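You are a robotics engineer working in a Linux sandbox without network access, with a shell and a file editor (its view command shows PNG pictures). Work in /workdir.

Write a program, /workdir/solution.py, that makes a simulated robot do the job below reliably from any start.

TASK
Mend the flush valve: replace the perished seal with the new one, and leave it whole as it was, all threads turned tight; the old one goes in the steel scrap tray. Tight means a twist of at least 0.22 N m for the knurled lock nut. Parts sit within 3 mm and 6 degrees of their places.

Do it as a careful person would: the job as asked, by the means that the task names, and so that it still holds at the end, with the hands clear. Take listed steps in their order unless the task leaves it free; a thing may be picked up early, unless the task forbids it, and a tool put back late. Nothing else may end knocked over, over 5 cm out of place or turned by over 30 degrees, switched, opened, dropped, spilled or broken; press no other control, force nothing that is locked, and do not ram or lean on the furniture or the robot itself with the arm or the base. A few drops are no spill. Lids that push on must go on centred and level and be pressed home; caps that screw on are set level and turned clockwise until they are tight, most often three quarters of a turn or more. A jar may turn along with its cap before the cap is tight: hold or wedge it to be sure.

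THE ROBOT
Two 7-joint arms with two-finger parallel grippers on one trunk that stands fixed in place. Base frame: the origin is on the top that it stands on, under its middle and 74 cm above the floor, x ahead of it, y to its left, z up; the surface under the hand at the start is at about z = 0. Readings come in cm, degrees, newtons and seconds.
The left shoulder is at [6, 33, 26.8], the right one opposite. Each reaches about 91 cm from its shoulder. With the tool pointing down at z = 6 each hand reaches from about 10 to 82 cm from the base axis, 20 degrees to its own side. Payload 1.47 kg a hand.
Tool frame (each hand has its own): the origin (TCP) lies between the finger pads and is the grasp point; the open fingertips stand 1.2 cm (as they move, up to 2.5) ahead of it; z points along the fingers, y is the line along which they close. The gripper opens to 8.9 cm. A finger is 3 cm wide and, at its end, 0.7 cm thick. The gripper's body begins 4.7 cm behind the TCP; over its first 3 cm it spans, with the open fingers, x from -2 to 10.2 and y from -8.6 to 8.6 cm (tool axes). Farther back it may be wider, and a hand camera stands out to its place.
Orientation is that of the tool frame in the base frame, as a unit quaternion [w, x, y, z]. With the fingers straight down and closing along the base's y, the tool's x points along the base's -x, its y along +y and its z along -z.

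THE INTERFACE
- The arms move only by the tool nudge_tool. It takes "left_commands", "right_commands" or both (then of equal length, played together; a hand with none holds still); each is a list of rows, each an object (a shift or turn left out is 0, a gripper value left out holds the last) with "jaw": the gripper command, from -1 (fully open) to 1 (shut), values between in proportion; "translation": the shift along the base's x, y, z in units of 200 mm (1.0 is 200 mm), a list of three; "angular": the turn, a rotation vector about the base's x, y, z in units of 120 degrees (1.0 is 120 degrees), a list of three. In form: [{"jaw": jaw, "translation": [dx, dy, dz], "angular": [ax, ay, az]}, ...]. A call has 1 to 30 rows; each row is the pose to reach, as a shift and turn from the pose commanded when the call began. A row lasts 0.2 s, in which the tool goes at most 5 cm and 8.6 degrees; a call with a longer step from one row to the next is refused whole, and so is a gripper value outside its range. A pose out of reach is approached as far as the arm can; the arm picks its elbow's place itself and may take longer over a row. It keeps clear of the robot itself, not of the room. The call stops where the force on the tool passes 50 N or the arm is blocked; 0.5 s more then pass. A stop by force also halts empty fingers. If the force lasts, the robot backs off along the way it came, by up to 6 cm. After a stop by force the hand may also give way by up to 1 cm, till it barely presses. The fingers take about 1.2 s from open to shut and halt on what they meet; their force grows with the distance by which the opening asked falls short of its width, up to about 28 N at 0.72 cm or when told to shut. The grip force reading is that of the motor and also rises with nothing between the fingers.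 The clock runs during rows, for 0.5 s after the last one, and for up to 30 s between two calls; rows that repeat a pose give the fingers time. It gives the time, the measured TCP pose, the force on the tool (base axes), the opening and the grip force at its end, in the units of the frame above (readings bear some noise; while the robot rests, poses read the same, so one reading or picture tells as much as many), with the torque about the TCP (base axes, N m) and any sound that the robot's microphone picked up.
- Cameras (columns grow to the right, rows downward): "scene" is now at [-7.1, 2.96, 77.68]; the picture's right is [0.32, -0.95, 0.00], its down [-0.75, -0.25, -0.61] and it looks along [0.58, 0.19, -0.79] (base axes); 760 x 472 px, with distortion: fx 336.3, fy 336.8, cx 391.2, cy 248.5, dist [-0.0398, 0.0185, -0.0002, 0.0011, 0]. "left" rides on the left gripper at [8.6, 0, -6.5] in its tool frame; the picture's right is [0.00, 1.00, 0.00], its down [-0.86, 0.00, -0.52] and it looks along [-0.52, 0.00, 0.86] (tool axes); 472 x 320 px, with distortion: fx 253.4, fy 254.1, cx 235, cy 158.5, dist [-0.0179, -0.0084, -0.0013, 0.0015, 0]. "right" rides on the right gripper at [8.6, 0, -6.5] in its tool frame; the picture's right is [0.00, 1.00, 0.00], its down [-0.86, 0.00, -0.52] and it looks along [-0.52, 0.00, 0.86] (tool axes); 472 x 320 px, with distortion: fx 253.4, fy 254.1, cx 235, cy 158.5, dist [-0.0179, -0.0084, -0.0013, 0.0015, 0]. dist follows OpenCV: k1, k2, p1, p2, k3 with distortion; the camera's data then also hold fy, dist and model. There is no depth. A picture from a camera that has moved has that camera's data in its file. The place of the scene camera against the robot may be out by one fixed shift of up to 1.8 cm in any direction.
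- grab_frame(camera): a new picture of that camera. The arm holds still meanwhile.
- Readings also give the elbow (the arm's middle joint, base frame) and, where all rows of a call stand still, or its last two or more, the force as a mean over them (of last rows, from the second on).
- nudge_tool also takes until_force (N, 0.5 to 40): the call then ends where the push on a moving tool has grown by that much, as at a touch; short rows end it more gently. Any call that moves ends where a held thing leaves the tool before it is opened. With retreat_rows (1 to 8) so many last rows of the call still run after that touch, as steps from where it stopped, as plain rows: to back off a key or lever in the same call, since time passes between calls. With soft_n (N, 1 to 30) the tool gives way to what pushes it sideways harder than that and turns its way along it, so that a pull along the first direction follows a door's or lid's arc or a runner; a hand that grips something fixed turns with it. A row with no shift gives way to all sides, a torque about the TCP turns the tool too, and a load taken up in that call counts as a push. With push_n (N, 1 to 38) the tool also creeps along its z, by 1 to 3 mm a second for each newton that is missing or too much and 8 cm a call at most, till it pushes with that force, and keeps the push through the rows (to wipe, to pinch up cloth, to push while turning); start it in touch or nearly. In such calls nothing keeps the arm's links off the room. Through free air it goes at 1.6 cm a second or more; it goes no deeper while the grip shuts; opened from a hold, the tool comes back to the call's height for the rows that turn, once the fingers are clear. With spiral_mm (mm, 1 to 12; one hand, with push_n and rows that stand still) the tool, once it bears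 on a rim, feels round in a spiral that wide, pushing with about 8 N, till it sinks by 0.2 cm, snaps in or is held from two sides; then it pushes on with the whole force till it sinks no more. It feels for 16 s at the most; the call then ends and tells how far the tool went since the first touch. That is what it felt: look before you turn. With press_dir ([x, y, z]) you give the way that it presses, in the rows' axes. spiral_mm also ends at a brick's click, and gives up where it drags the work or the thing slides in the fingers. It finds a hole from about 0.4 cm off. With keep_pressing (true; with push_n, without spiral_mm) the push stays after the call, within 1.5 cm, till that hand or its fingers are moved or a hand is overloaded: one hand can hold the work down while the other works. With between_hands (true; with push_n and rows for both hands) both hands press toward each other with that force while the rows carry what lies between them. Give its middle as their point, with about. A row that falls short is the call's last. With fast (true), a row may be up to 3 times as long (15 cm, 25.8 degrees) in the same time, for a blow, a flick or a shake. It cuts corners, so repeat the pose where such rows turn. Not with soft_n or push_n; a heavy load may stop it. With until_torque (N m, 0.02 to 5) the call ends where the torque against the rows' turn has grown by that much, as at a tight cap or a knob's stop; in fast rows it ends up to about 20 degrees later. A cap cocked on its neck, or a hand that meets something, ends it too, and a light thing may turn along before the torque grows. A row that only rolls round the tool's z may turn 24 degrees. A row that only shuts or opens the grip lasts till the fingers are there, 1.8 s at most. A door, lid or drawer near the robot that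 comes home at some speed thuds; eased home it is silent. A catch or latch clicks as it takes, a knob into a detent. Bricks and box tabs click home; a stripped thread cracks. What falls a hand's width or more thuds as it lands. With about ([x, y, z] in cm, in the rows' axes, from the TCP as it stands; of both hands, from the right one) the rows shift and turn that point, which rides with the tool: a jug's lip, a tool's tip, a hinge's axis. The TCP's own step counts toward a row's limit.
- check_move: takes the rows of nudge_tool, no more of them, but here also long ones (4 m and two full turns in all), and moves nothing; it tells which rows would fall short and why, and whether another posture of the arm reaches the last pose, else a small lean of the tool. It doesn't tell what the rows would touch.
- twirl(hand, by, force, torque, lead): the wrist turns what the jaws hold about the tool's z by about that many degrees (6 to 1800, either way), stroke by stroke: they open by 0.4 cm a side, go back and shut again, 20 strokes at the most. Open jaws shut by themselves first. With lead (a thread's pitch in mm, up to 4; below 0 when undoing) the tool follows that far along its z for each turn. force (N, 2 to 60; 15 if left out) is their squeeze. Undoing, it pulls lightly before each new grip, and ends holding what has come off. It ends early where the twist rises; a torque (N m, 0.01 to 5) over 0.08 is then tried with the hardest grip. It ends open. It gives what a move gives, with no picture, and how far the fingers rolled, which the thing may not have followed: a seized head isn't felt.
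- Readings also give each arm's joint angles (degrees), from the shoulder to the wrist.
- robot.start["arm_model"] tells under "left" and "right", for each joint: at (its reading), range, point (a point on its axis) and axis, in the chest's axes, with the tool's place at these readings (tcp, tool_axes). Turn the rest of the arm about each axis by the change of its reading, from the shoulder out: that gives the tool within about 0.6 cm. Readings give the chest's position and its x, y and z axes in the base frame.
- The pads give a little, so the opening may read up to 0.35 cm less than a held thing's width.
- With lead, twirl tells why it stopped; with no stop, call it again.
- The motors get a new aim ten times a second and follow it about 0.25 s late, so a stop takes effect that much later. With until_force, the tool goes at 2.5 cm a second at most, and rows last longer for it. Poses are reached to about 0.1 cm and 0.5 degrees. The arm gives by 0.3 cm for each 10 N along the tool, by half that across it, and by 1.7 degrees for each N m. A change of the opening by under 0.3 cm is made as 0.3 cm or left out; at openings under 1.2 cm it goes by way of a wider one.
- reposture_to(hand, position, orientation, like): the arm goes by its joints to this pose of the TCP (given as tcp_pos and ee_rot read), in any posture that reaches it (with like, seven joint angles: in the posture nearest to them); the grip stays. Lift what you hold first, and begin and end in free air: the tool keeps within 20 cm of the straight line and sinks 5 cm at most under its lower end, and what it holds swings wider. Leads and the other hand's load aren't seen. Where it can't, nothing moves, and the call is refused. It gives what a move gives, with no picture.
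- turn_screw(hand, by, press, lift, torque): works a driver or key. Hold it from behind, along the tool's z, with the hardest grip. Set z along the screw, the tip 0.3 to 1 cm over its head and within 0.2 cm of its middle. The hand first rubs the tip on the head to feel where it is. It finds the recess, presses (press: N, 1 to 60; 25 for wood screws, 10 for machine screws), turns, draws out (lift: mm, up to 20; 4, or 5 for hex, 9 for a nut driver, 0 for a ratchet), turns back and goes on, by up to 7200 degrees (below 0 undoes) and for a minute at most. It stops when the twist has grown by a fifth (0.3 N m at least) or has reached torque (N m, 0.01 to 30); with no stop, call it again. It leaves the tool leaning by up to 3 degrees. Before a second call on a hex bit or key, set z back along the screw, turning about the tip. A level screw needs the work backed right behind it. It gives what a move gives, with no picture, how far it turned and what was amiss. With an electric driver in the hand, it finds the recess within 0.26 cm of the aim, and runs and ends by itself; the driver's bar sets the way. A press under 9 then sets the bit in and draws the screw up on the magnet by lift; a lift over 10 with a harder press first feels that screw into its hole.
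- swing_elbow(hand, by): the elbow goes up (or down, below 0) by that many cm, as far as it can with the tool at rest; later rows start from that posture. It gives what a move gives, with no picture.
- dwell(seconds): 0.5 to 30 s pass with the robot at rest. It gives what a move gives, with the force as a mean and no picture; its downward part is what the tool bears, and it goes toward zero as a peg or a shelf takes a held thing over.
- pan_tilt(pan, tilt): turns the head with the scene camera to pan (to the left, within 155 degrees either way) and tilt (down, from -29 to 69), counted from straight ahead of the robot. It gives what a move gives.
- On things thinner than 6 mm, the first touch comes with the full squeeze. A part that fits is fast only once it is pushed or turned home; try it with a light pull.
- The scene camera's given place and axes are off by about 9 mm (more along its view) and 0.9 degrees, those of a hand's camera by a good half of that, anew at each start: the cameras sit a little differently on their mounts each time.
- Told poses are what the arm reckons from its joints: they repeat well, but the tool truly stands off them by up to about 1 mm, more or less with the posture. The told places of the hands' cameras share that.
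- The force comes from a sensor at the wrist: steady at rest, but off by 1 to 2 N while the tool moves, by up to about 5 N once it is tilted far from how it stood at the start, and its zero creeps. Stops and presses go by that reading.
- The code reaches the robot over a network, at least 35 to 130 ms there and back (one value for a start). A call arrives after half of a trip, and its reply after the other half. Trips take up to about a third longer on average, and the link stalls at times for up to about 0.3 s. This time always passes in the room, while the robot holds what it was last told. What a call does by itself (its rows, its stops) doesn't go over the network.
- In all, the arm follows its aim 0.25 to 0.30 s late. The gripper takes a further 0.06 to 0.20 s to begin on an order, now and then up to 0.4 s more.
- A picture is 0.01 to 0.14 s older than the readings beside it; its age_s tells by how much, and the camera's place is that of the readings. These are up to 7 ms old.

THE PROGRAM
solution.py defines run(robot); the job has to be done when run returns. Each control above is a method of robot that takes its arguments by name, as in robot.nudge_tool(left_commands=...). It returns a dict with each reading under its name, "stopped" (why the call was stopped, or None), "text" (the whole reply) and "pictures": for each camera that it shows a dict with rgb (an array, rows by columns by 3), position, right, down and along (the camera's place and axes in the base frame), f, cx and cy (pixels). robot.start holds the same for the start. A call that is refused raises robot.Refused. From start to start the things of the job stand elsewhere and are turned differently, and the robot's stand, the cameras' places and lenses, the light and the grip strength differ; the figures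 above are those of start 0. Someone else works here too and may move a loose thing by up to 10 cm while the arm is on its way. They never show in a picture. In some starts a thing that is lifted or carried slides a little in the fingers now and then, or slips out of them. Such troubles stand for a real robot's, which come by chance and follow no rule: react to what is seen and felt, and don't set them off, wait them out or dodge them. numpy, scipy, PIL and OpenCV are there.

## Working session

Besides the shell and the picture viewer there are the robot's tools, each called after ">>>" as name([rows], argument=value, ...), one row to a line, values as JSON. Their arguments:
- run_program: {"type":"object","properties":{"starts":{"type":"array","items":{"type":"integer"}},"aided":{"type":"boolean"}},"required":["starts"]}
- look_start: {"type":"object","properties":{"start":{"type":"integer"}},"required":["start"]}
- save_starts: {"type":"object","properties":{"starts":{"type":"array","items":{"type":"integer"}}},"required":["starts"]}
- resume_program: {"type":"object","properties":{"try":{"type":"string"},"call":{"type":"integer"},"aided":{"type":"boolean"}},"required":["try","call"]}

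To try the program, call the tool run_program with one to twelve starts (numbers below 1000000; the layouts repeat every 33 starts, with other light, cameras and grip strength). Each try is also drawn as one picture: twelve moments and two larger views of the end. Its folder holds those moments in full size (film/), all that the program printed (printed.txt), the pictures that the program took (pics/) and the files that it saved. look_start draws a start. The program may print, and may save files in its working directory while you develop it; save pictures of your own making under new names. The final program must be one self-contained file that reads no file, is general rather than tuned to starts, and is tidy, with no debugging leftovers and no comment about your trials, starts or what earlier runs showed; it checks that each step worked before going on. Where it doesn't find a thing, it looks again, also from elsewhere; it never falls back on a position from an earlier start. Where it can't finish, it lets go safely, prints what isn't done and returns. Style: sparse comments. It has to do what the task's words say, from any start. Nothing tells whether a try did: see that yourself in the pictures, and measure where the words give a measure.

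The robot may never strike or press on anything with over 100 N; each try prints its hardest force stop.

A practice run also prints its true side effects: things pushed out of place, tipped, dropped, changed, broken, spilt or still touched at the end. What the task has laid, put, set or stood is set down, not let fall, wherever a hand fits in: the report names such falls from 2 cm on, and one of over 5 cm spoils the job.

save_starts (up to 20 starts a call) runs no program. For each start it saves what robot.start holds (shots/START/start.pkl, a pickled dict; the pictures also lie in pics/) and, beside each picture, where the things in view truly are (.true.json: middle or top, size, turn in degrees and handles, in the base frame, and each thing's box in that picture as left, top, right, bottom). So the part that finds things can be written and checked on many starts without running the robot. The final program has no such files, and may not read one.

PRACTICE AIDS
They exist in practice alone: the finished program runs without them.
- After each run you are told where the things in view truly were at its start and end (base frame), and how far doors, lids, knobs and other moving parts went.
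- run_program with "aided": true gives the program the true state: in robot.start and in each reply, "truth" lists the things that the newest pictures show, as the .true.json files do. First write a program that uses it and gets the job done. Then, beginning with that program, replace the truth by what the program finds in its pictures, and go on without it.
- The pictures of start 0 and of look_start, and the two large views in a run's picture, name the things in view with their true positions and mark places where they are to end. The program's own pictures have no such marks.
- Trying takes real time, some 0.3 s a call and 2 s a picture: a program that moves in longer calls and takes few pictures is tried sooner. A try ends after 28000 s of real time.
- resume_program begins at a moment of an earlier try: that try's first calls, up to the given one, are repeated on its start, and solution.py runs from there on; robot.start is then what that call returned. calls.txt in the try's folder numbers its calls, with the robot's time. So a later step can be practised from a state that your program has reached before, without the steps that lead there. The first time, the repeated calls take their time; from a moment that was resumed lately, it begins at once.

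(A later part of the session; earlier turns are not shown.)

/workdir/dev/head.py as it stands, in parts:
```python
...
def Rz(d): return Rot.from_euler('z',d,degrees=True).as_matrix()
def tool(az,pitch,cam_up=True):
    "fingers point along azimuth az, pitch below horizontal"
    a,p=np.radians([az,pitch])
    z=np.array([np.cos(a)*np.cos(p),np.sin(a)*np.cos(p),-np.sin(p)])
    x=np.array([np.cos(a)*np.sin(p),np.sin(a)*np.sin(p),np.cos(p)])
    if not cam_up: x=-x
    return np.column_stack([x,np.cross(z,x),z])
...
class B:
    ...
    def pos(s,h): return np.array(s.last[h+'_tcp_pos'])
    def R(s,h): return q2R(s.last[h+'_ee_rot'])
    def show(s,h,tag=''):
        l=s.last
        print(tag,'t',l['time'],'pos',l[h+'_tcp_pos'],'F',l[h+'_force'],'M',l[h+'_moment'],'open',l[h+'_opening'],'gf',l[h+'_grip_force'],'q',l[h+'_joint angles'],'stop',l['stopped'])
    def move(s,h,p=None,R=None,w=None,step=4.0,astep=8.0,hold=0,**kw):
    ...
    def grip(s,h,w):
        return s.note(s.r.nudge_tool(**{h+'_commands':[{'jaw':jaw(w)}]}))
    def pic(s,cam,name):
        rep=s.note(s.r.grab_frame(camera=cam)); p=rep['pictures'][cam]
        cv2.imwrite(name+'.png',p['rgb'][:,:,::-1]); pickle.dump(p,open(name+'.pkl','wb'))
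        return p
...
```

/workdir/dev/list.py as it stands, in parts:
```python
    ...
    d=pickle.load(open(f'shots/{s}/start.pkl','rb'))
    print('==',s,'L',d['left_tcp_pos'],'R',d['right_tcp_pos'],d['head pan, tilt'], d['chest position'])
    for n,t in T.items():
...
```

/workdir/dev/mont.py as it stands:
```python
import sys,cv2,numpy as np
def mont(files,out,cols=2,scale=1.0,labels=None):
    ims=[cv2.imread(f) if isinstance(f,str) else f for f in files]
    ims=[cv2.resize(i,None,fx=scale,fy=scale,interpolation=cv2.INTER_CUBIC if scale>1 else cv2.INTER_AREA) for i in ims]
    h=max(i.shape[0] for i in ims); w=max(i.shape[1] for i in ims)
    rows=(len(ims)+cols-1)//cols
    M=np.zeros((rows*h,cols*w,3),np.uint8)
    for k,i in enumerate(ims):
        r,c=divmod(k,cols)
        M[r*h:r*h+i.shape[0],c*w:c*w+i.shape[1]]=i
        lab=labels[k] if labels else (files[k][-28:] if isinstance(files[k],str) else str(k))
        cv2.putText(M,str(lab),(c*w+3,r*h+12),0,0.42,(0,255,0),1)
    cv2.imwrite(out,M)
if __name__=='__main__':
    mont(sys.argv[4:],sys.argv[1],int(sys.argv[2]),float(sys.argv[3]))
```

>>> resume_program(try="runs/010_start0", call=102, aided=true)

```text
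start 0: the program ran to its end; ended at 162 s after 49 calls; force stops 0; side effects: none; picture: runs/011_start0/film.png
truly, at the start (base frame, cm): flush valve base middle [48.2, 24.7, 8.1], turned 177.0 degrees; new seal middle [25.1, 28.5, 2.3], turned 179.0 degrees; overflow tube middle [48.2, 24.7, 8.2], turned 177.0 degrees; valve float middle [48.2, 24.7, 6.0], turned 177.0 degrees; valve housing middle [48.2, 24.7, 7.8], turned 177.0 degrees; knurled lock nut middle [48.2, 24.7, 15.2], turned 177.0 degrees; perished seal middle [48.2, 24.7, 3.5], turned 177.0 degrees; scrap top [78.9, 28.2, 0.4], turned 154.0 degrees; valve leaflet middle [53.8, -13.7, 13.3], turned 172.0 degrees; seal board middle [25.1, 28.5, 1.4], turned 179.0 degrees; small t-shirt middle [13.9, -12.8, 3.2], its own corners (two of the hem, then the upper outer ends) [[13.5, -4.9, 0.1], [14.3, -12.1, 0.1], [4.1, -17.7, 0.1], [21.6, -7.3, 0.1]], the middle of its top edge [11.7, -21.2, 0.5], 21% lying open
truly, at the end (base frame, cm): flush valve base middle [48.4, 24.7, 8.1], turned -147.0 degrees; new seal middle [25.1, 28.5, 2.3], turned 179.0 degrees; overflow tube middle [68.1, 27.9, 4.5], turned -147.0 degrees; valve float middle [68.0, 27.9, 2.3], turned -147.0 degrees; valve housing middle [62.1, 19.0, 6.6], turned -146.0 degrees; knurled lock nut middle [60.0, 28.0, 0.8], turned -15.0 degrees; perished seal middle [48.4, 24.7, 3.5], turned -147.0 degrees; valve leaflet middle [53.8, -13.7, 13.3], turned 172.0 degrees; seal board middle [25.1, 28.5, 1.4], turned 179.0 degrees; small t-shirt middle [13.9, -12.8, 3.2], its own corners (two of the hem, then the upper outer ends) [[13.5, -4.9, 0.1], [14.3, -12.1, 0.1], [4.1, -17.7, 0.1], [21.6, -7.3, 0.1]],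 the middle of its top edge [11.7, -21.2, 0.5], 21% lying open; steel scrap tray middle [78.9, 28.2, 1.4], turned 154.0 degrees
nutdown 119.2 [59.91, 27.97, 2.56] F [-0.2, 0.7, 0.5] M [0.01, -0.02, -0.07] w 3.25  ('lock nut', [60.0, 28.0, 1.2], -15.0, 0)
rod 123.3 [48.41, 24.79, 21.9] F [-0.1, 0.4, 0.0] M [-0.06, 0.01, 0.0] w 8.03  ('lock nut', [60.0, 28.0, 0.8], -15.0, 0)
hs 125.0 [48.37, 24.7, 13.66] F [0.2, 0.0, 0.2] M [0.0, 0.04, 0.0] w 8.03  (' housing', [48.4, 24.6, 7.8], -146.0, 0)
hg 127.0 [48.37, 24.69, 13.62] F [0.0, 0.1, -0.2] M [-0.02, 0.01, -0.01] w 5.77  ('lve base', [48.4, 24.7, 8.1], -147.0, 0) (' housing', [48.4, 24.7, 7.8], -146.0, 0)
h1 129.2 [48.42, 24.66, 15.01] F [-0.2, 0.0, -0.7] M [-0.01, -0.03, -0.01] w 5.77  ('lve base', [48.4, 24.7, 8.1], -147.0, 0) (' housing', [48.5, 24.7, 9.2], -146.0, 0)
h2 132.7 [48.36, 24.69, 31.03] F [-0.3, -0.1, -0.7] M [0.02, -0.04, 0.0] w 5.77  ('lve base', [48.4, 24.7, 8.1], -147.0, 0) (' housing', [48.4, 24.7, 25.2], -146.0, 0)
hdown 138.2 [62.01, 18.98, 12.41] F [-0.1, -0.1, 0.3] M [0.02, 0.0, -0.01] w 5.77  (' housing', [62.0, 19.0, 6.6], -146.0, 0)
tube 142.7 [48.54, 24.59, 21.97] F [-0.1, 0.2, -0.1] M [-0.02, 0.0, 0.01] w 5.95  (' housing', [62.1, 19.0, 6.6], -146.0, 0)
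tg 146.8 [48.41, 24.75, 13.29] F [0.1, -0.7, 0.0] M [0.0, 0.01, -0.02] w 2.39  ('lve base', [48.4, 24.7, 8.1], -147.0, 0) ('low tube', [48.4, 24.8, 8.2], -147.0, 1) ('ve float', [48.4, 24.7, 6.0], -146.0, 1)
t1 149.3 [48.3, 24.72, 14.96] F [0.2, -0.3, -0.8] M [0.02, 0.01, 0.0] w 2.39  ('lve base', [48.4, 24.7, 8.1], -147.0, 0) ('low tube', [48.3, 24.7, 9.9], -147.0, 1) ('ve float', [48.3, 24.7, 7.7], -146.0, 1) ('hed seal', [48.4, 24.7, 3.5], -147.0, 0)
t2 152.3 [48.42, 24.71, 28.02] F [0.0, 0.1, -0.5] M [-0.01, 0.01, 0.0] w 2.39  ('lve base', [48.4, 24.7, 8.1], -147.0, 0) ('low tube', [48.5, 24.7, 22.9], -147.0, 1) ('ve float', [48.4, 24.7, 20.7], -147.0, 1) ('hed seal', [48.4, 24.7, 3.5], -147.0, 0)
tdown 157.6 [68.04, 27.98, 9.58] F [0.3, 0.2, 0.2] M [0.01, 0.02, -0.01] w 2.39  ('low tube', [68.1, 28.0, 4.5], -147.0, 1) ('ve float', [68.0, 28.0, 2.3], -147.0, 1)
seal 162.2 [48.43, 24.74, 21.95] F [0.1, 0.5, -0.3] M [-0.08, 0.02, 0.0] w 8.01  ('low tube', [68.1, 27.9, 4.5], -147.0, 0) ('ve float', [68.0, 27.9, 2.3], -147.0, 0)
```

```bash
cd /workdir; cat $(ls -d runs/* | tail -1)/printed.txt
```

```text
nutdown 119.2 [59.91, 27.97, 2.56] F [-0.2, 0.7, 0.5] M [0.01, -0.02, -0.07] w 3.25  ('lock nut', [60.0, 28.0, 1.2], -15.0, 0)
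rod 123.3 [48.41, 24.79, 21.9] F [-0.1, 0.4, 0.0] M [-0.06, 0.01, 0.0] w 8.03  ('lock nut', [60.0, 28.0, 0.8], -15.0, 0)
hs 125.0 [48.37, 24.7, 13.66] F [0.2, 0.0, 0.2] M [0.0, 0.04, 0.0] w 8.03  (' housing', [48.4, 24.6, 7.8], -146.0, 0)
hg 127.0 [48.37, 24.69, 13.62] F [0.0, 0.1, -0.2] M [-0.02, 0.01, -0.01] w 5.77  ('lve base', [48.4, 24.7, 8.1], -147.0, 0) (' housing', [48.4, 24.7, 7.8], -146.0, 0)
h1 129.2 [48.42, 24.66, 15.01] F [-0.2, 0.0, -0.7] M [-0.01, -0.03, -0.01] w 5.77  ('lve base', [48.4, 24.7, 8.1], -147.0, 0) (' housing', [48.5, 24.7, 9.2], -146.0, 0)
h2 132.7 [48.36, 24.69, 31.03] F [-0.3, -0.1, -0.7] M [0.02, -0.04, 0.0] w 5.77  ('lve base', [48.4, 24.7, 8.1], -147.0, 0) (' housing', [48.4, 24.7, 25.2], -146.0, 0)
hdown 138.2 [62.01, 18.98, 12.41] F [-0.1, -0.1, 0.3] M [0.02, 0.0, -0.01] w 5.77  (' housing', [62.0, 19.0, 6.6], -146.0, 0)
tube 142.7 [48.54, 24.59, 21.97] F [-0.1, 0.2, -0.1] M [-0.02, 0.0, 0.01] w 5.95  (' housing', [62.1, 19.0, 6.6], -146.0, 0)
tg 146.8 [48.41, 24.75, 13.29] F [0.1, -0.7, 0.0] M [0.0, 0.01, -0.02] w 2.39  ('lve base', [48.4, 24.7, 8.1], -147.0, 0) ('low tube', [48.4, 24.8, 8.2], -147.0, 1) ('ve float', [48.4, 24.7, 6.0], -146.0, 1)
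t1 149.3 [48.3, 24.72, 14.96] F [0.2, -0.3, -0.8] M [0.02, 0.01, 0.0] w 2.39  ('lve base', [48.4, 24.7, 8.1], -147.0, 0) ('low tube', [48.3, 24.7, 9.9], -147.0, 1) ('ve float', [48.3, 24.7, 7.7], -146.0, 1) ('hed seal', [48.4, 24.7, 3.5], -147.0, 0)
t2 152.3 [48.42, 24.71, 28.02] F [0.0, 0.1, -0.5] M [-0.01, 0.01, 0.0] w 2.39  ('lve base', [48.4, 24.7, 8.1], -147.0, 0) ('low tube', [48.5, 24.7, 22.9], -147.0, 1) ('ve float', [48.4, 24.7, 20.7], -147.0, 1) ('hed seal', [48.4, 24.7, 3.5], -147.0, 0)
tdown 157.6 [68.04, 27.98, 9.58] F [0.3, 0.2, 0.2] M [0.01, 0.02, -0.01] w 2.39  ('low tube', [68.1, 28.0, 4.5], -147.0, 1) ('ve float', [68.0, 28.0, 2.3], -147.0, 1)
seal 162.2 [48.43, 24.74, 21.95] F [0.1, 0.5, -0.3] M [-0.08, 0.02, 0.0] w 8.01  ('low tube', [68.1, 27.9, 4.5], -147.0, 0) ('ve float', [68.0, 27.9, 2.3], -147.0, 0)
```

```bash
cd /workdir; python3 dev/mont.py /tmp/m.png 3 1.3 runs/011_start0/{nutheld,rod,rod_r,hheld,tube,tube2,tube_r,theld,t2_r,seal,seal_r,tdown_r}.png; python3 dev/mont.py /tmp/m2.png 2 2 runs/011_start0/{rod,tube2,seal,seal_r}.png
```

```text
(no output)
```

View /tmp/m.png

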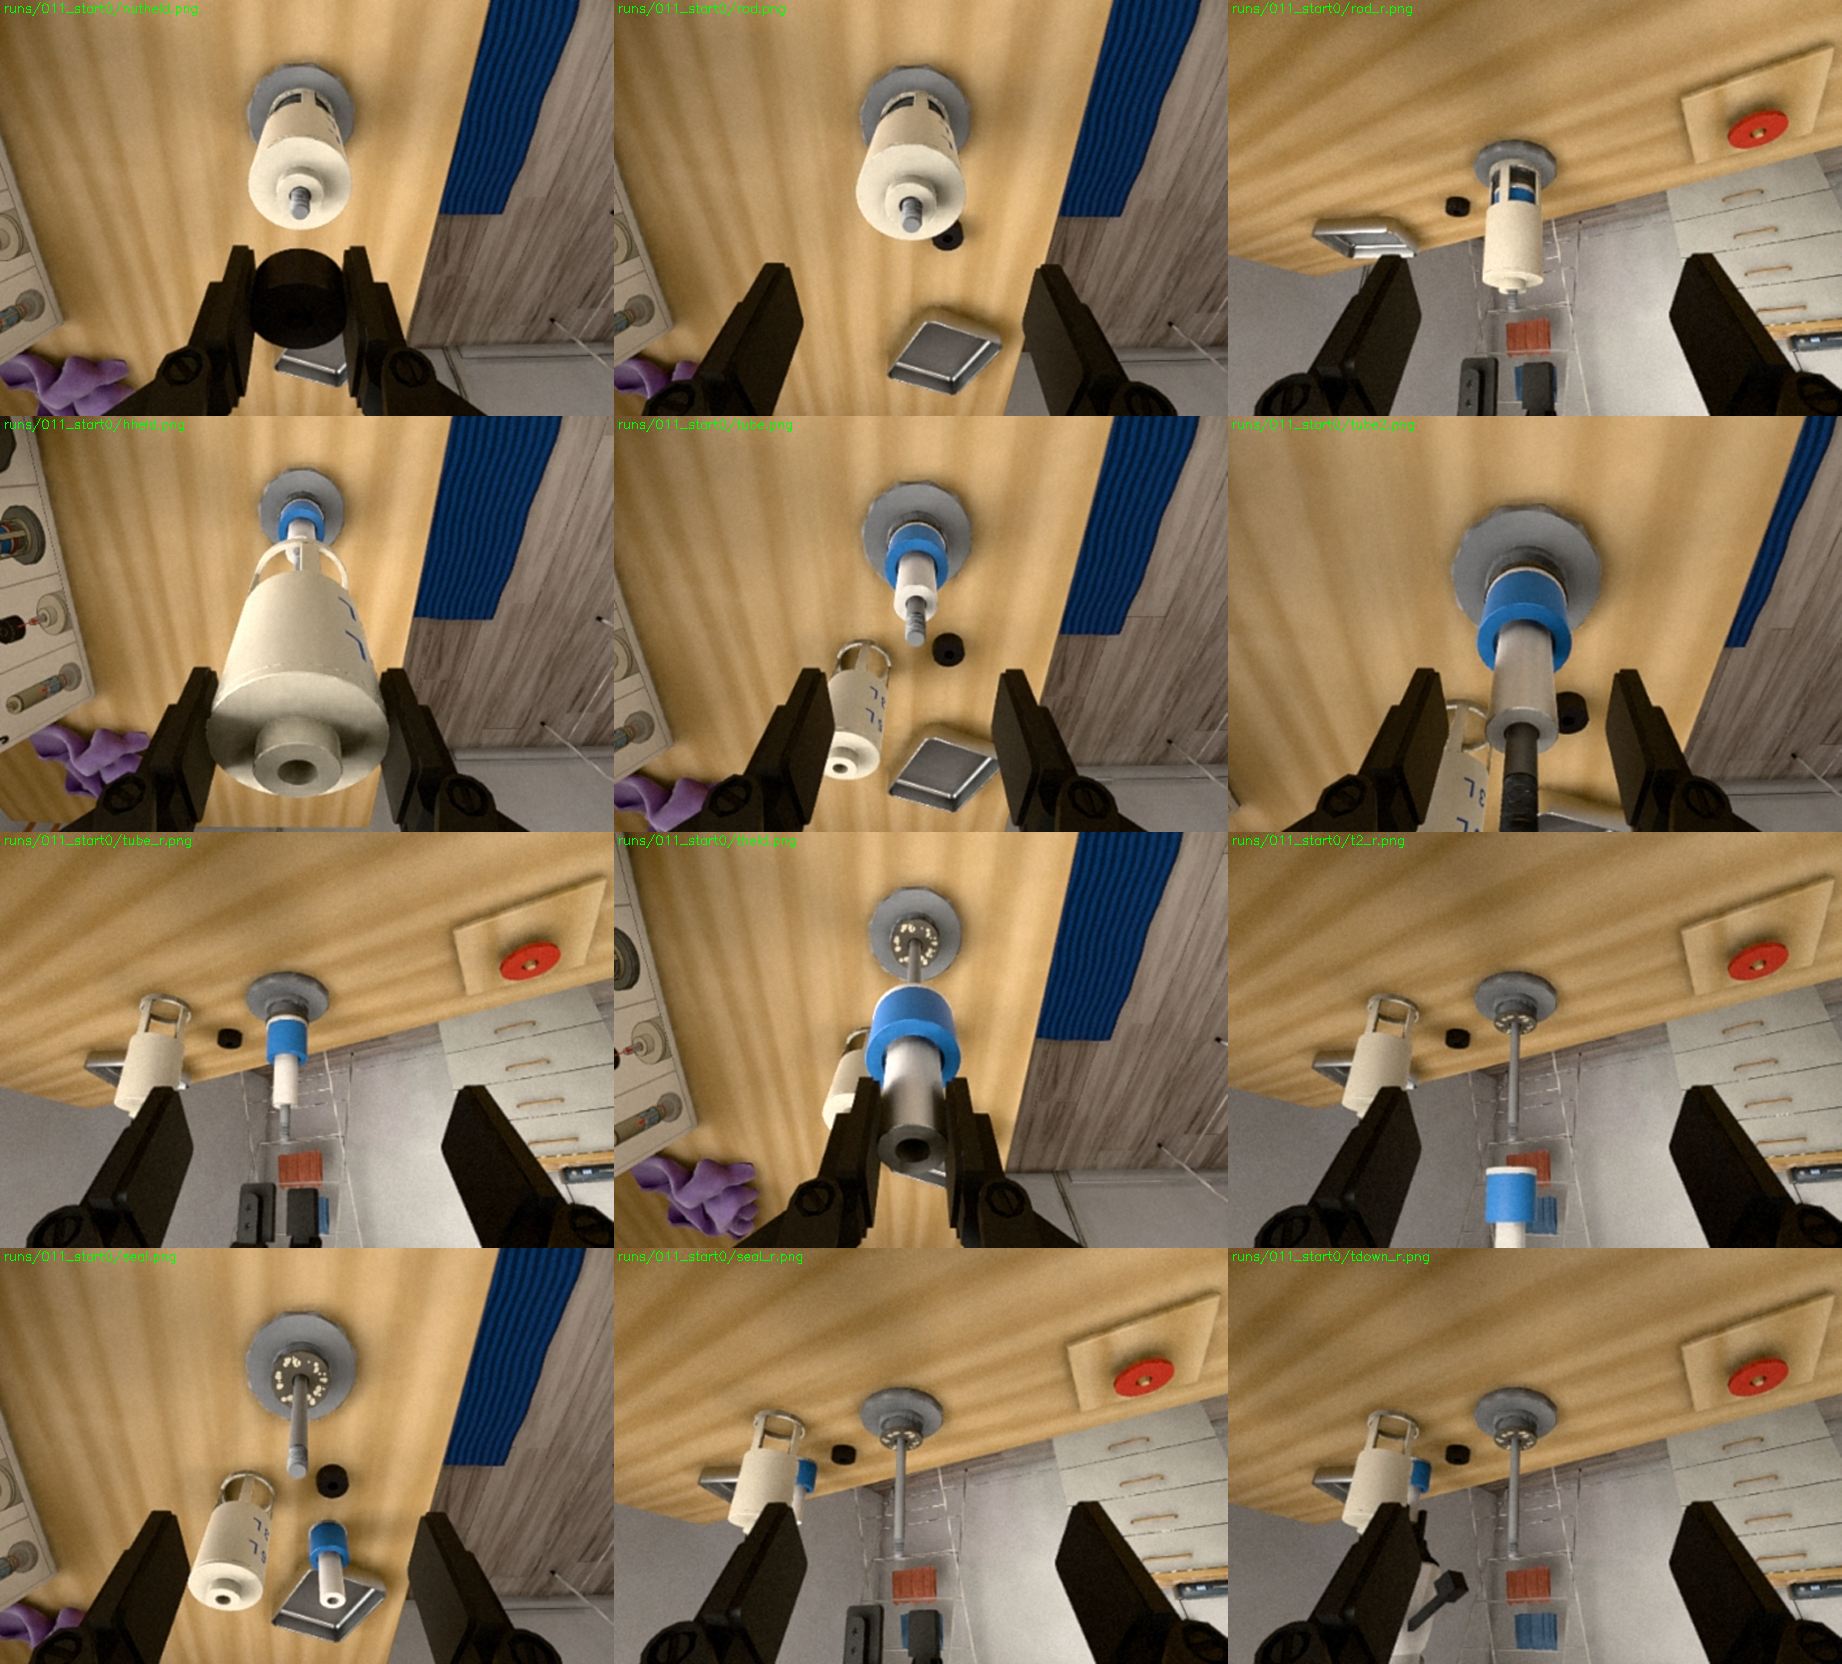

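```bash
cd /workdir; tail -1 runs/011_start0/calls.txt; cat > dev/e5.py <<'E'
def run(robot):
    b=B(robot)
    Z=np.array([0,0,1.]); D=tool(180,90); L='left'
    v=np.array([48.4,24.7,0])
    def st(tag,*n): b.pic('right',tag+'_r'); b.st(L,tag,*n)
    b.move('right',[44,8,10],tool(75,50)@Rz(180))
    T=tool(0,58,False); off=-1.3*T[:,2]
    b.move(L,v+off+20*Z,T,w=6.2); b.pic(L,'t0')
    b.move(L,v+off+8*Z,T,step=1,until_force=3); st('t1','base'); b.pic(L,'t1')
    b.move(L,v+off+3.45*Z,T,step=0.5,until_force=3); st('t2','base'); b.pic(L,'t2')
    b.grip(L,0); st('t3','base','peri'); b.pic(L,'t3')
    b.move(L,b.pos(L)+1*Z,T,step=0.3,hold=3); st('t4','base','peri')
    b.move(L,b.pos(L)+14.5*Z,T,step=1,hold=3); st('t5','base','peri'); b.pic(L,'t5')
    b.move(L,[40,16,19],T); b.move(L,[40,16,6],D@Rot.from_euler('y',0,degrees=True).as_matrix()); st('t6','peri'); b.pic(L,'t6')
    b.move(L,[40,16,1],None,step=0.3,until_force=3); st('t7','peri')
    b.grip(L,6.2); st('t8','peri')
    b.move(L,[40,16,20],D)
    s=np.array([25.1,28.5,0])
    b.move(L,s+[0,0,20],D); b.pic(L,'n0');b.move(L,s+[2,0,8],D); b.pic(L,'n1'); b.show(L)
E
cat dev/head.py dev/e5.py > solution.py
```

```text
151 162.3 s grab_frame
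```

>>> resume_program(try="runs/011_start0", call=151, aided=true)

```text
start 0: the program ran to its end; ended at 192 s after 30 calls; force stops 1, the hardest at 50 N; side effects: none; picture: runs/012_start0/film.png
truly, at the start (base frame, cm): flush valve base middle [48.2, 24.7, 8.1], turned 177.0 degrees; new seal middle [25.1, 28.5, 2.3], turned 179.0 degrees; overflow tube middle [48.2, 24.7, 8.2], turned 177.0 degrees; valve float middle [48.2, 24.7, 6.0], turned 177.0 degrees; valve housing middle [48.2, 24.7, 7.8], turned 177.0 degrees; knurled lock nut middle [48.2, 24.7, 15.2], turned 177.0 degrees; perished seal middle [48.2, 24.7, 3.5], turned 177.0 degrees; scrap top [78.9, 28.2, 0.4], turned 154.0 degrees; valve leaflet middle [53.8, -13.7, 13.3], turned 172.0 degrees; seal board middle [25.1, 28.5, 1.4], turned 179.0 degrees; small t-shirt middle [13.9, -12.8, 3.2], its own corners (two of the hem, then the upper outer ends) [[13.5, -4.9, 0.1], [14.3, -12.1, 0.1], [4.1, -17.7, 0.1], [21.6, -7.3, 0.1]], the middle of its top edge [11.7, -21.2, 0.5], 21% lying open
truly, at the end (base frame, cm): flush valve base middle [37.3, 16.1, 8.1], turned -147.0 degrees; new seal middle [25.1, 28.5, 2.3], turned 179.0 degrees; overflow tube middle [68.1, 27.9, 4.5], turned -147.0 degrees; valve float middle [68.0, 27.9, 2.3], turned -147.0 degrees; valve housing middle [62.1, 19.0, 6.6], turned -146.0 degrees; knurled lock nut middle [60.0, 28.0, 0.8], turned -15.0 degrees; perished seal middle [37.4, 16.1, 3.5], turned -149.0 degrees; scrap top [78.9, 28.2, 0.4], turned 154.0 degrees; seal board middle [25.1, 28.5, 1.4], turned 179.0 degrees; valve leaflet middle [53.8, -15.8, 13.3], turned 175.0 degrees; small t-shirt middle [13.9, -12.8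, 3.2], its own corners (two of the hem, then the upper outer ends) [[13.5, -4.9, 0.1], [14.3, -12.1, 0.1], [4.1, -17.7, 0.1], [21.6, -7.3, 0.1]], the middle of its top edge [11.7, -21.2, 0.5], 21% lying open; steel scrap tray middle [78.9, 28.2, 1.4], turned 154.0 degrees
t1 170.7 [47.76, 24.59, 9.06] F [0.8, -0.5, 0.6] M [0.07, 0.18, 0.04] w 6.19  ('lve base', [48.4, 24.7, 8.1], -147.0, 0)
t2 172.9 [47.77, 24.7, 6.37] F [0.9, -0.1, 1.5] M [0.02, 0.16, 0.03] w 6.19  ('lve base', [48.4, 24.7, 8.0], -147.0, 0)
t3 175.2 [47.73, 24.63, 6.69] F [1.0, -0.6, 1.3] M [0.08, 0.12, 0.0] w 0.99  ('lve base', [48.4, 24.7, 8.1], -147.0, 0) ('hed seal', [48.4, 24.8, 3.4], -149.0, 0)
t4 177.3 [47.75, 24.6, 7.64] F [0.7, -0.4, -1.2] M [0.07, 0.14, 0.03] w 0.99  ('lve base', [48.4, 24.7, 9.0], -148.0, 0) ('hed seal', [48.4, 24.7, 4.4], -149.0, 0)
t5 181.6 [47.7, 24.63, 22.17] F [0.9, -0.5, -1.1] M [0.08, 0.18, 0.04] w 0.99  ('lve base', [48.3, 24.7, 23.5], -147.0, 1) ('hed seal', [48.4, 24.8, 18.9], -149.0, 1)
t6 184.5 [40.11, 15.99, 8.24] F [0.1, 0.1, -0.7] M [0.06, 0.0, 0.0] w 0.99  ('hed seal', [39.3, 16.1, 5.0], -146.0, 25)
t7 185.6 [40.11, 15.99, 8.24] F [-0.1, -0.2, 0.1] M [0.03, -0.01, -0.01] w 0.99  ('hed seal', [39.3, 16.1, 5.0], -146.0, 25)
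t8 187.2 [40.1, 16.02, 8.28] F [-0.2, 1.6, 1.1] M [-0.1, -0.01, -0.03] w 6.16  ('hed seal', [39.2, 16.1, 4.9], -146.0, 24)
 t 191.9 pos [27.04, 28.53, 8.0] F [0.0, 0.0, -0.2] M [0.02, 0.01, 0.0] open 6.19 gf 0.0 q [-14.4, -45.4, 36.1, 175.7, 33.7, 49.3, 169.5] stop None
```

```bash
cd /workdir; r=$(ls -d runs/* | tail -1); python3 dev/mont.py /tmp/m.png 3 1.3 $r/{t0,t1_r,t2,t2_r,t3,t3_r,t5,t5_r,t6,t7_r,n0,n1}.png
```

```text
(no output)
```

View /tmp/m.png

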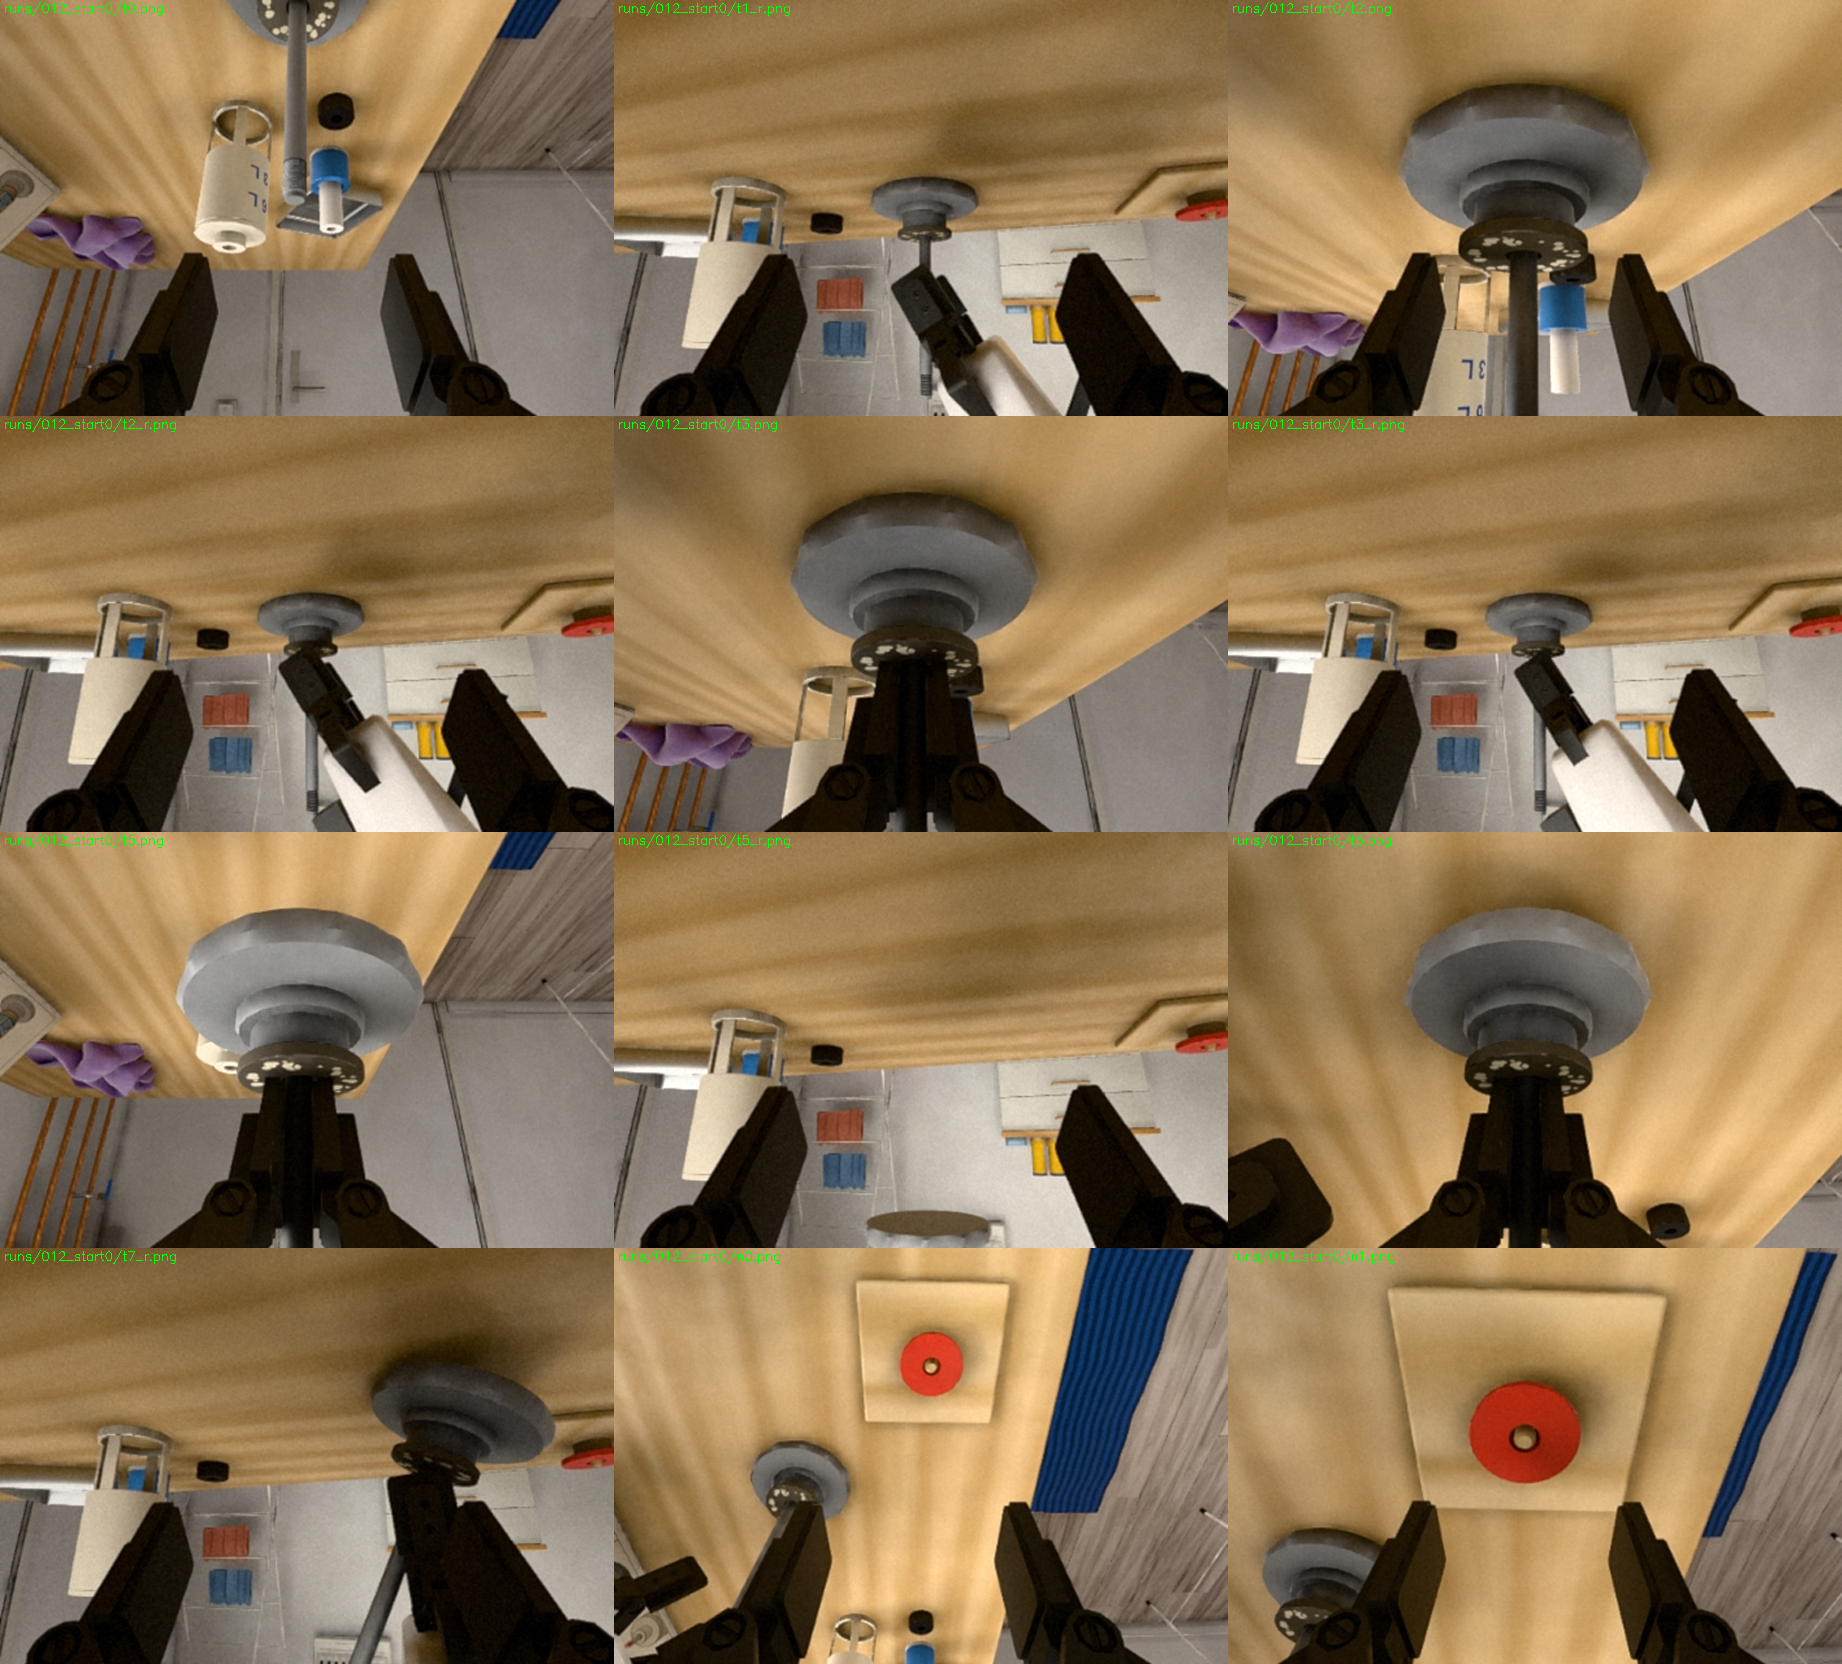

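```bash
cd /workdir; cat > dev/e6.py <<'E'
def run(robot):
    b=B(robot)
    Z=np.array([0,0,1.]); D=tool(180,90); L='left'
    log=[]
    def shot(tag):
        p=b.pic('right',tag); p['tcp']=b.pos(L); p['R']=b.R(L); p['w']=b.last['left_opening']; p['q']=b.last['left_joint angles']; p['qr']=b.last['right_joint angles']
        pickle.dump(p,open(tag+'.pkl','wb'))
        p=b.pic('scene',tag+'_s'); p['q']=b.last['left_joint angles']; p['qr']=b.last['right_joint angles']
        pickle.dump(p,open(tag+'_s.pkl','wb'))
    b.move('right',[40,-5,45])
    b.move('right',[42,-5,48],tool(90,31)@Rz(180)); b.show('right')
    b.move(L,[42,22,32],D,w=4.7); b.show(L); shot('g0')
    b.move(L,[42,22,32],Rz(90)@D); b.show(L); shot('g1')
    b.move(L,[42,22,32],Rz(135)@D); b.show(L); shot('g2')
    b.move(L,[42,22,32],Rz(180)@D); b.show(L); shot('g3')
    b.move(L,[42,22,32],Rz(270)@D); b.show(L); shot('g4')
    b.grip(L,9); shot('g5')
    b.move(L,[42,22,40],Rz(180)@D); b.show(L); shot('g6')
    b.grip(L,4.7); shot('g7')
    b.grip(L,0); shot('g8')
E
cat dev/head.py dev/e6.py > solution.py
```

```text
(no output)
```

>>> run_program(starts=[0])

```text
start 0: the program ran to its end; ended at 24 s after 29 calls; force stops 0; side effects: none; picture: runs/013_start0/film.png
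truly, at the start (base frame, cm): flush valve base middle [48.2, 24.7, 8.1], turned 177.0 degrees; new seal middle [25.1, 28.5, 2.3], turned 179.0 degrees; overflow tube middle [48.2, 24.7, 8.2], turned 177.0 degrees; valve float middle [48.2, 24.7, 6.0], turned 177.0 degrees; valve housing middle [48.2, 24.7, 7.8], turned 177.0 degrees; knurled lock nut middle [48.2, 24.7, 15.2], turned 177.0 degrees; perished seal middle [48.2, 24.7, 3.5], turned 177.0 degrees; scrap top [78.9, 28.2, 0.4], turned 154.0 degrees; valve leaflet middle [53.8, -13.7, 13.3], turned 172.0 degrees; seal board middle [25.1, 28.5, 1.4], turned 179.0 degrees; small t-shirt middle [13.9, -12.8, 3.2], its own corners (two of the hem, then the upper outer ends) [[13.5, -4.9, 0.1], [14.3, -12.1, 0.1], [4.1, -17.7, 0.1], [21.6, -7.3, 0.1]], the middle of its top edge [11.7, -21.2, 0.5], 21% lying open
truly, at the end (base frame, cm): flush valve base middle [48.2, 24.7, 8.1], turned 177.0 degrees; new seal middle [25.1, 28.5, 2.3], turned 179.0 degrees; overflow tube middle [48.2, 24.7, 8.2], turned 177.0 degrees; valve float middle [48.2, 24.7, 6.0], turned 177.0 degrees; valve housing middle [48.2, 24.7, 7.8], turned 177.0 degrees; knurled lock nut middle [48.2, 24.7, 15.2], turned 177.0 degrees; perished seal middle [48.2, 24.7, 3.5], turned 177.0 degrees; scrap top [78.9, 28.2, 0.4], turned 154.0 degrees; valve leaflet middle [53.8, -13.7, 13.3], turned 172.0 degrees; seal board middle [25.1, 28.5, 1.4], turned 179.0 degrees
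 t 4.1 pos [41.34, -4.79, 47.26] F [-0.4, 2.1, -0.2] M [-0.18, -0.07, -0.06] open 8.89 gf 0.1 q [110.7, -59.7, -47.9, 118.1, -35.6, 61.5, -175.4] stop stopped in row 11 (right hand): the arm was blocked (forearm on something outside); the commanded pose is now the measured one
 t 5.5 pos [42.03, 21.95, 31.99] F [0.0, -0.1, -0.3] M [0.01, 0.01, 0.0] open 4.68 gf 0.0 q [63.5, -25.9, -37.2, 121.0, -15.7, 80.9, -148.1] stop None
 t 8.6 pos [41.97, 22.01, 32.01] F [0.0, 0.1, -0.4] M [-0.01, 0.0, 0.0] open 4.68 gf 0.1 q [46.5, -22.3, -24.1, 121.6, -9.3, 79.1, -64.3] stop None
 t 10.5 pos [42.02, 22.03, 32.0] F [0.0, -0.1, 0.2] M [0.0, 0.01, -0.02] open 4.68 gf 0.0 q [38.0, -20.8, -17.4, 121.4, -6.4, 78.9, -22.1] stop None
 t 12.4 pos [41.98, 21.96, 31.99] F [-0.1, 0.0, -0.1] M [0.01, -0.02, -0.01] open 4.68 gf 0.0 q [29.9, -20.7, -10.5, 122.1, -4.2, 77.9, 21.2] stop None
 t 15.5 pos [42.01, 22.0, 31.98] F [0.0, -0.1, 0.0] M [0.02, 0.01, -0.02] open 4.68 gf 0.0 q [16.9, -20.0, 0.1, 121.9, 0.0, 78.1, 107.0] stop None
 t 20.3 pos [42.01, 21.97, 39.97] F [-0.2, 0.0, -0.1] M [0.0, -0.01, 0.0] open 8.89 gf 0.2 q [31.4, -18.2, -11.5, 106.6, -3.3, 91.5, 20.4] stop None
```

```bash
cd /workdir; r=$(ls -d runs/* | tail -1); python3 - $r <<'E'
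import cv2,sys
sys.path.insert(0,'dev')
from mont import mont
r=sys.argv[1]+'/'
ims=[cv2.rotate(cv2.imread(r+'g%d.png'%n),cv2.ROTATE_180) for n in range(9)]
mont(ims,'/tmp/m.png',3,1.3)
E
```

```text
(no output)
```

View /tmp/m.png

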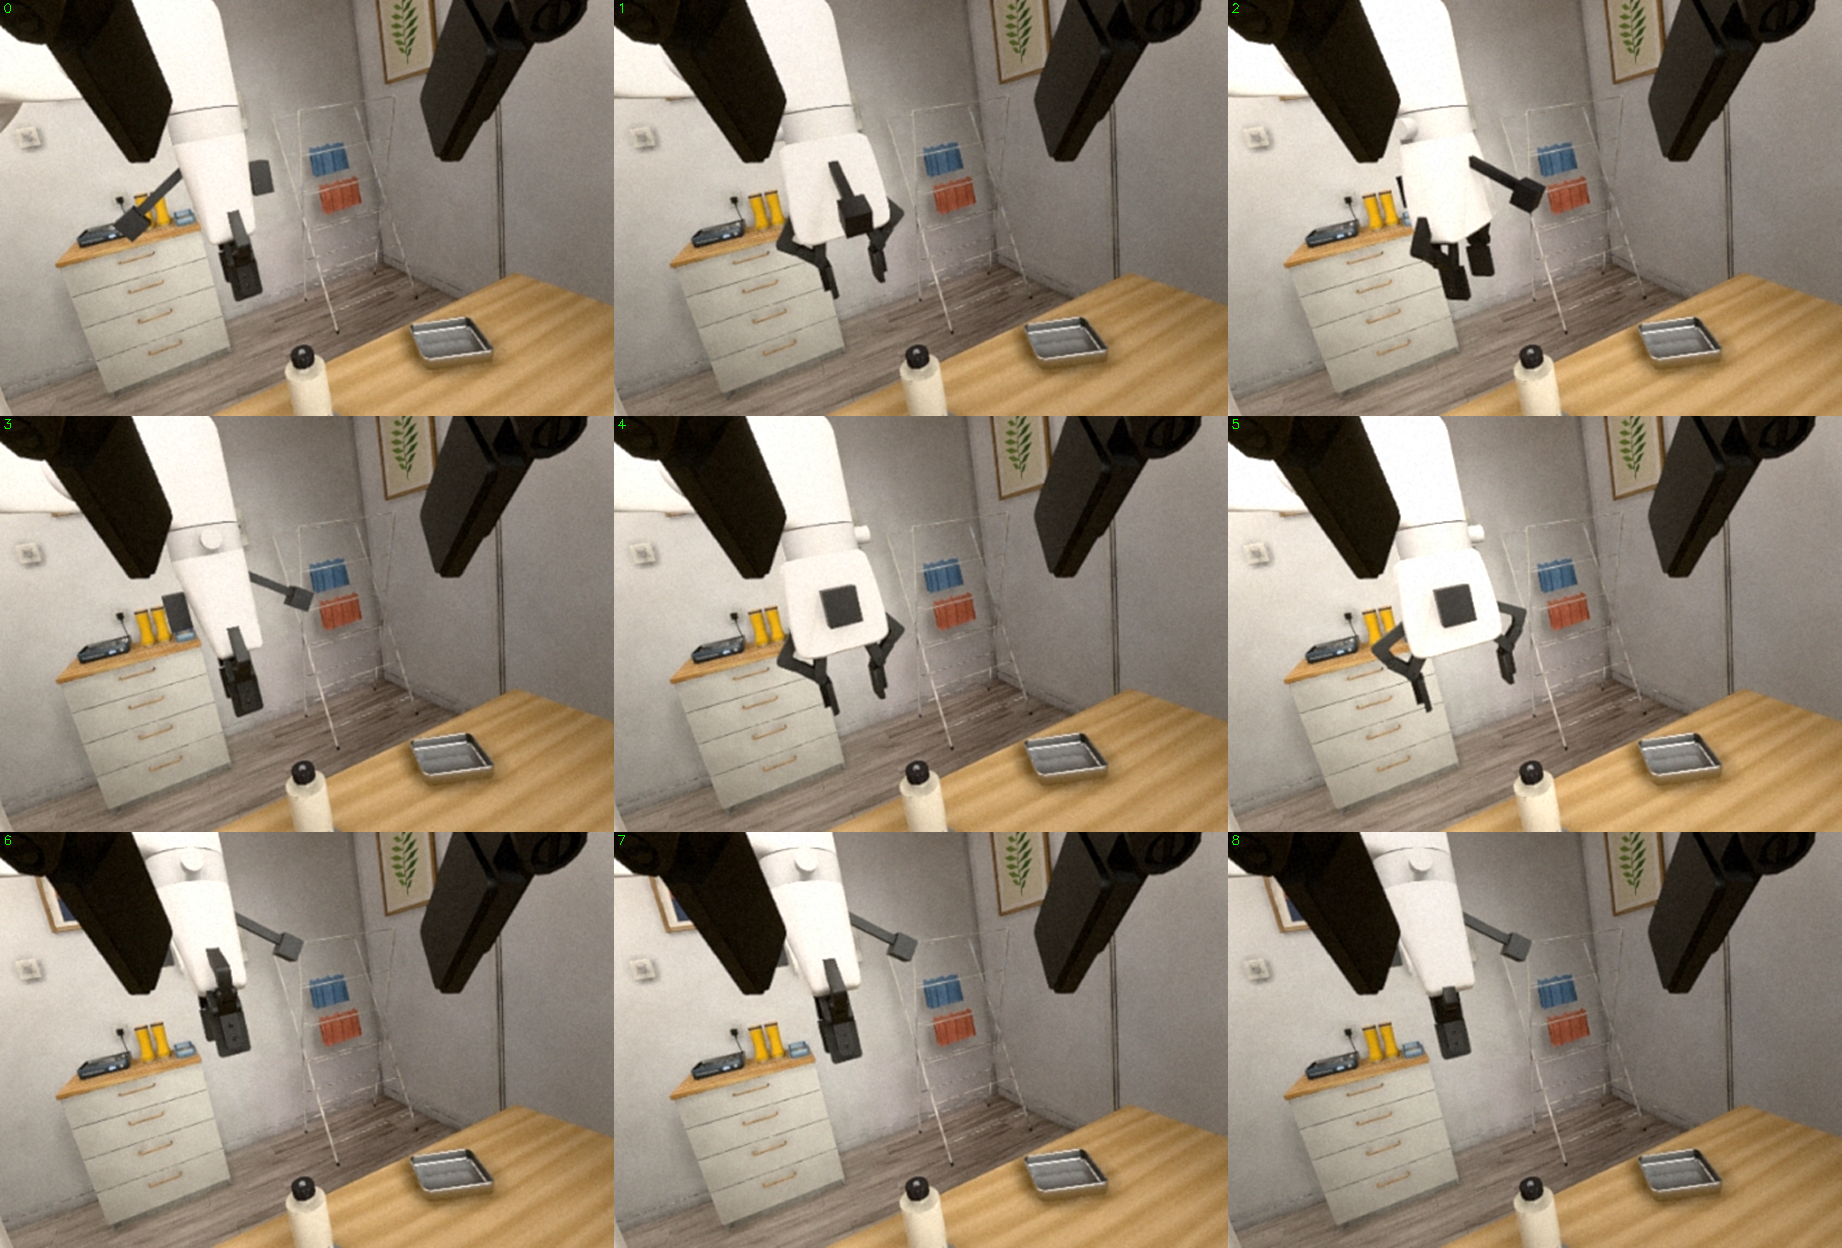

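```bash
cd /workdir; cat > dev/cam.py <<'E'
import numpy as np, cv2, pickle
def proj(p,P):
    P=np.asarray(P,float)-p['position']
    z=P@p['along']; x=P@p['right']/z; y=P@p['down']/z
    k1,k2,p1,p2,k3=p['dist']; r2=x*x+y*y; k=1+k1*r2+k2*r2*r2+k3*r2**3
    xd=x*k+2*p1*x*y+p2*(r2+2*x*x); yd=y*k+p1*(r2+2*y*y)+2*p2*x*y
    uv=np.stack([p['f']*xd+p['cx'],p['fy']*yd+p['cy']],-1)
    uv[(z<=0)|(r2>3.5)]=-1e4
    return uv
def rect(p,O,U,V,u0,u1,v0,v1,s=20,grid=1):
    us=np.arange(u0,u1,1/s); vs=np.arange(v0,v1,1/s)
    P=np.asarray(O)+us[None,:,None]*np.asarray(U)+vs[:,None,None]*np.asarray(V)
    uv=proj(p,P).astype(np.float32)
    im=cv2.remap(np.ascontiguousarray(p['rgb'][:,:,::-1]),uv[...,0],uv[...,1],cv2.INTER_CUBIC)
    if grid:
        o=im.copy()
        for u in np.arange(np.ceil(u0/grid)*grid,u1,grid):
            X=int(round((u-u0)*s)); big=abs(u/grid)%5<1e-6
            cv2.line(o,(X,0),(X,im.shape[0]),(0,0,255) if big else (0,255,0),1)
            if big: cv2.putText(im,'%g'%u,(X+2,24),0,0.45,(255,0,255),1);cv2.putText(o,'%g'%u,(X+2,24),0,0.45,(255,0,255),1)
        for v in np.arange(np.ceil(v0/grid)*grid,v1,grid):
            Y=int(round((v-v0)*s)); big=abs(v/grid)%5<1e-6
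            cv2.line(o,(0,Y),(im.shape[1],Y),(0,0,255) if big else (0,255,0),1)
            if big: cv2.putText(im,'%g'%v,(2,Y-2),0,0.45,(255,0,255),1);cv2.putText(o,'%g'%v,(2,Y-2),0,0.45,(255,0,255),1)
        im=cv2.addWeighted(im,0.7,o,0.3,0)
    return im
E
python3 - <<'E'
import sys; sys.path.insert(0,'dev')
from cam import *; from mont import mont
ims=[]
for n,ax in ((0,0),(3,0),(7,0),(1,1),(4,1),(5,1)):
    p=pickle.load(open('runs/013_start0/g%d.pkl'%n,'rb'))
    print(n,(p['position']-p['tcp'])@p['R'],p['w'])
    ims.append(rect(p,p['tcp'],p['R'][:,ax],p['R'][:,2],-12,12,-24,4,25))
mont(ims,'/tmp/m.png',3,1)
E
```

```text
0 [  5.29932121 -36.45505645 -14.17807653] 4.68
3 [ -5.22326552  36.48451084 -14.24087659] 4.68
7 [-5.34073955 36.60132382 -5.88455572] 4.68
1 [ 36.59489763   5.05655416 -14.12261757] 4.68
4 [-36.63        -5.18040352 -14.00471061] 4.68
5 [-36.67735608  -5.15885033 -13.91471216] 8.89
```

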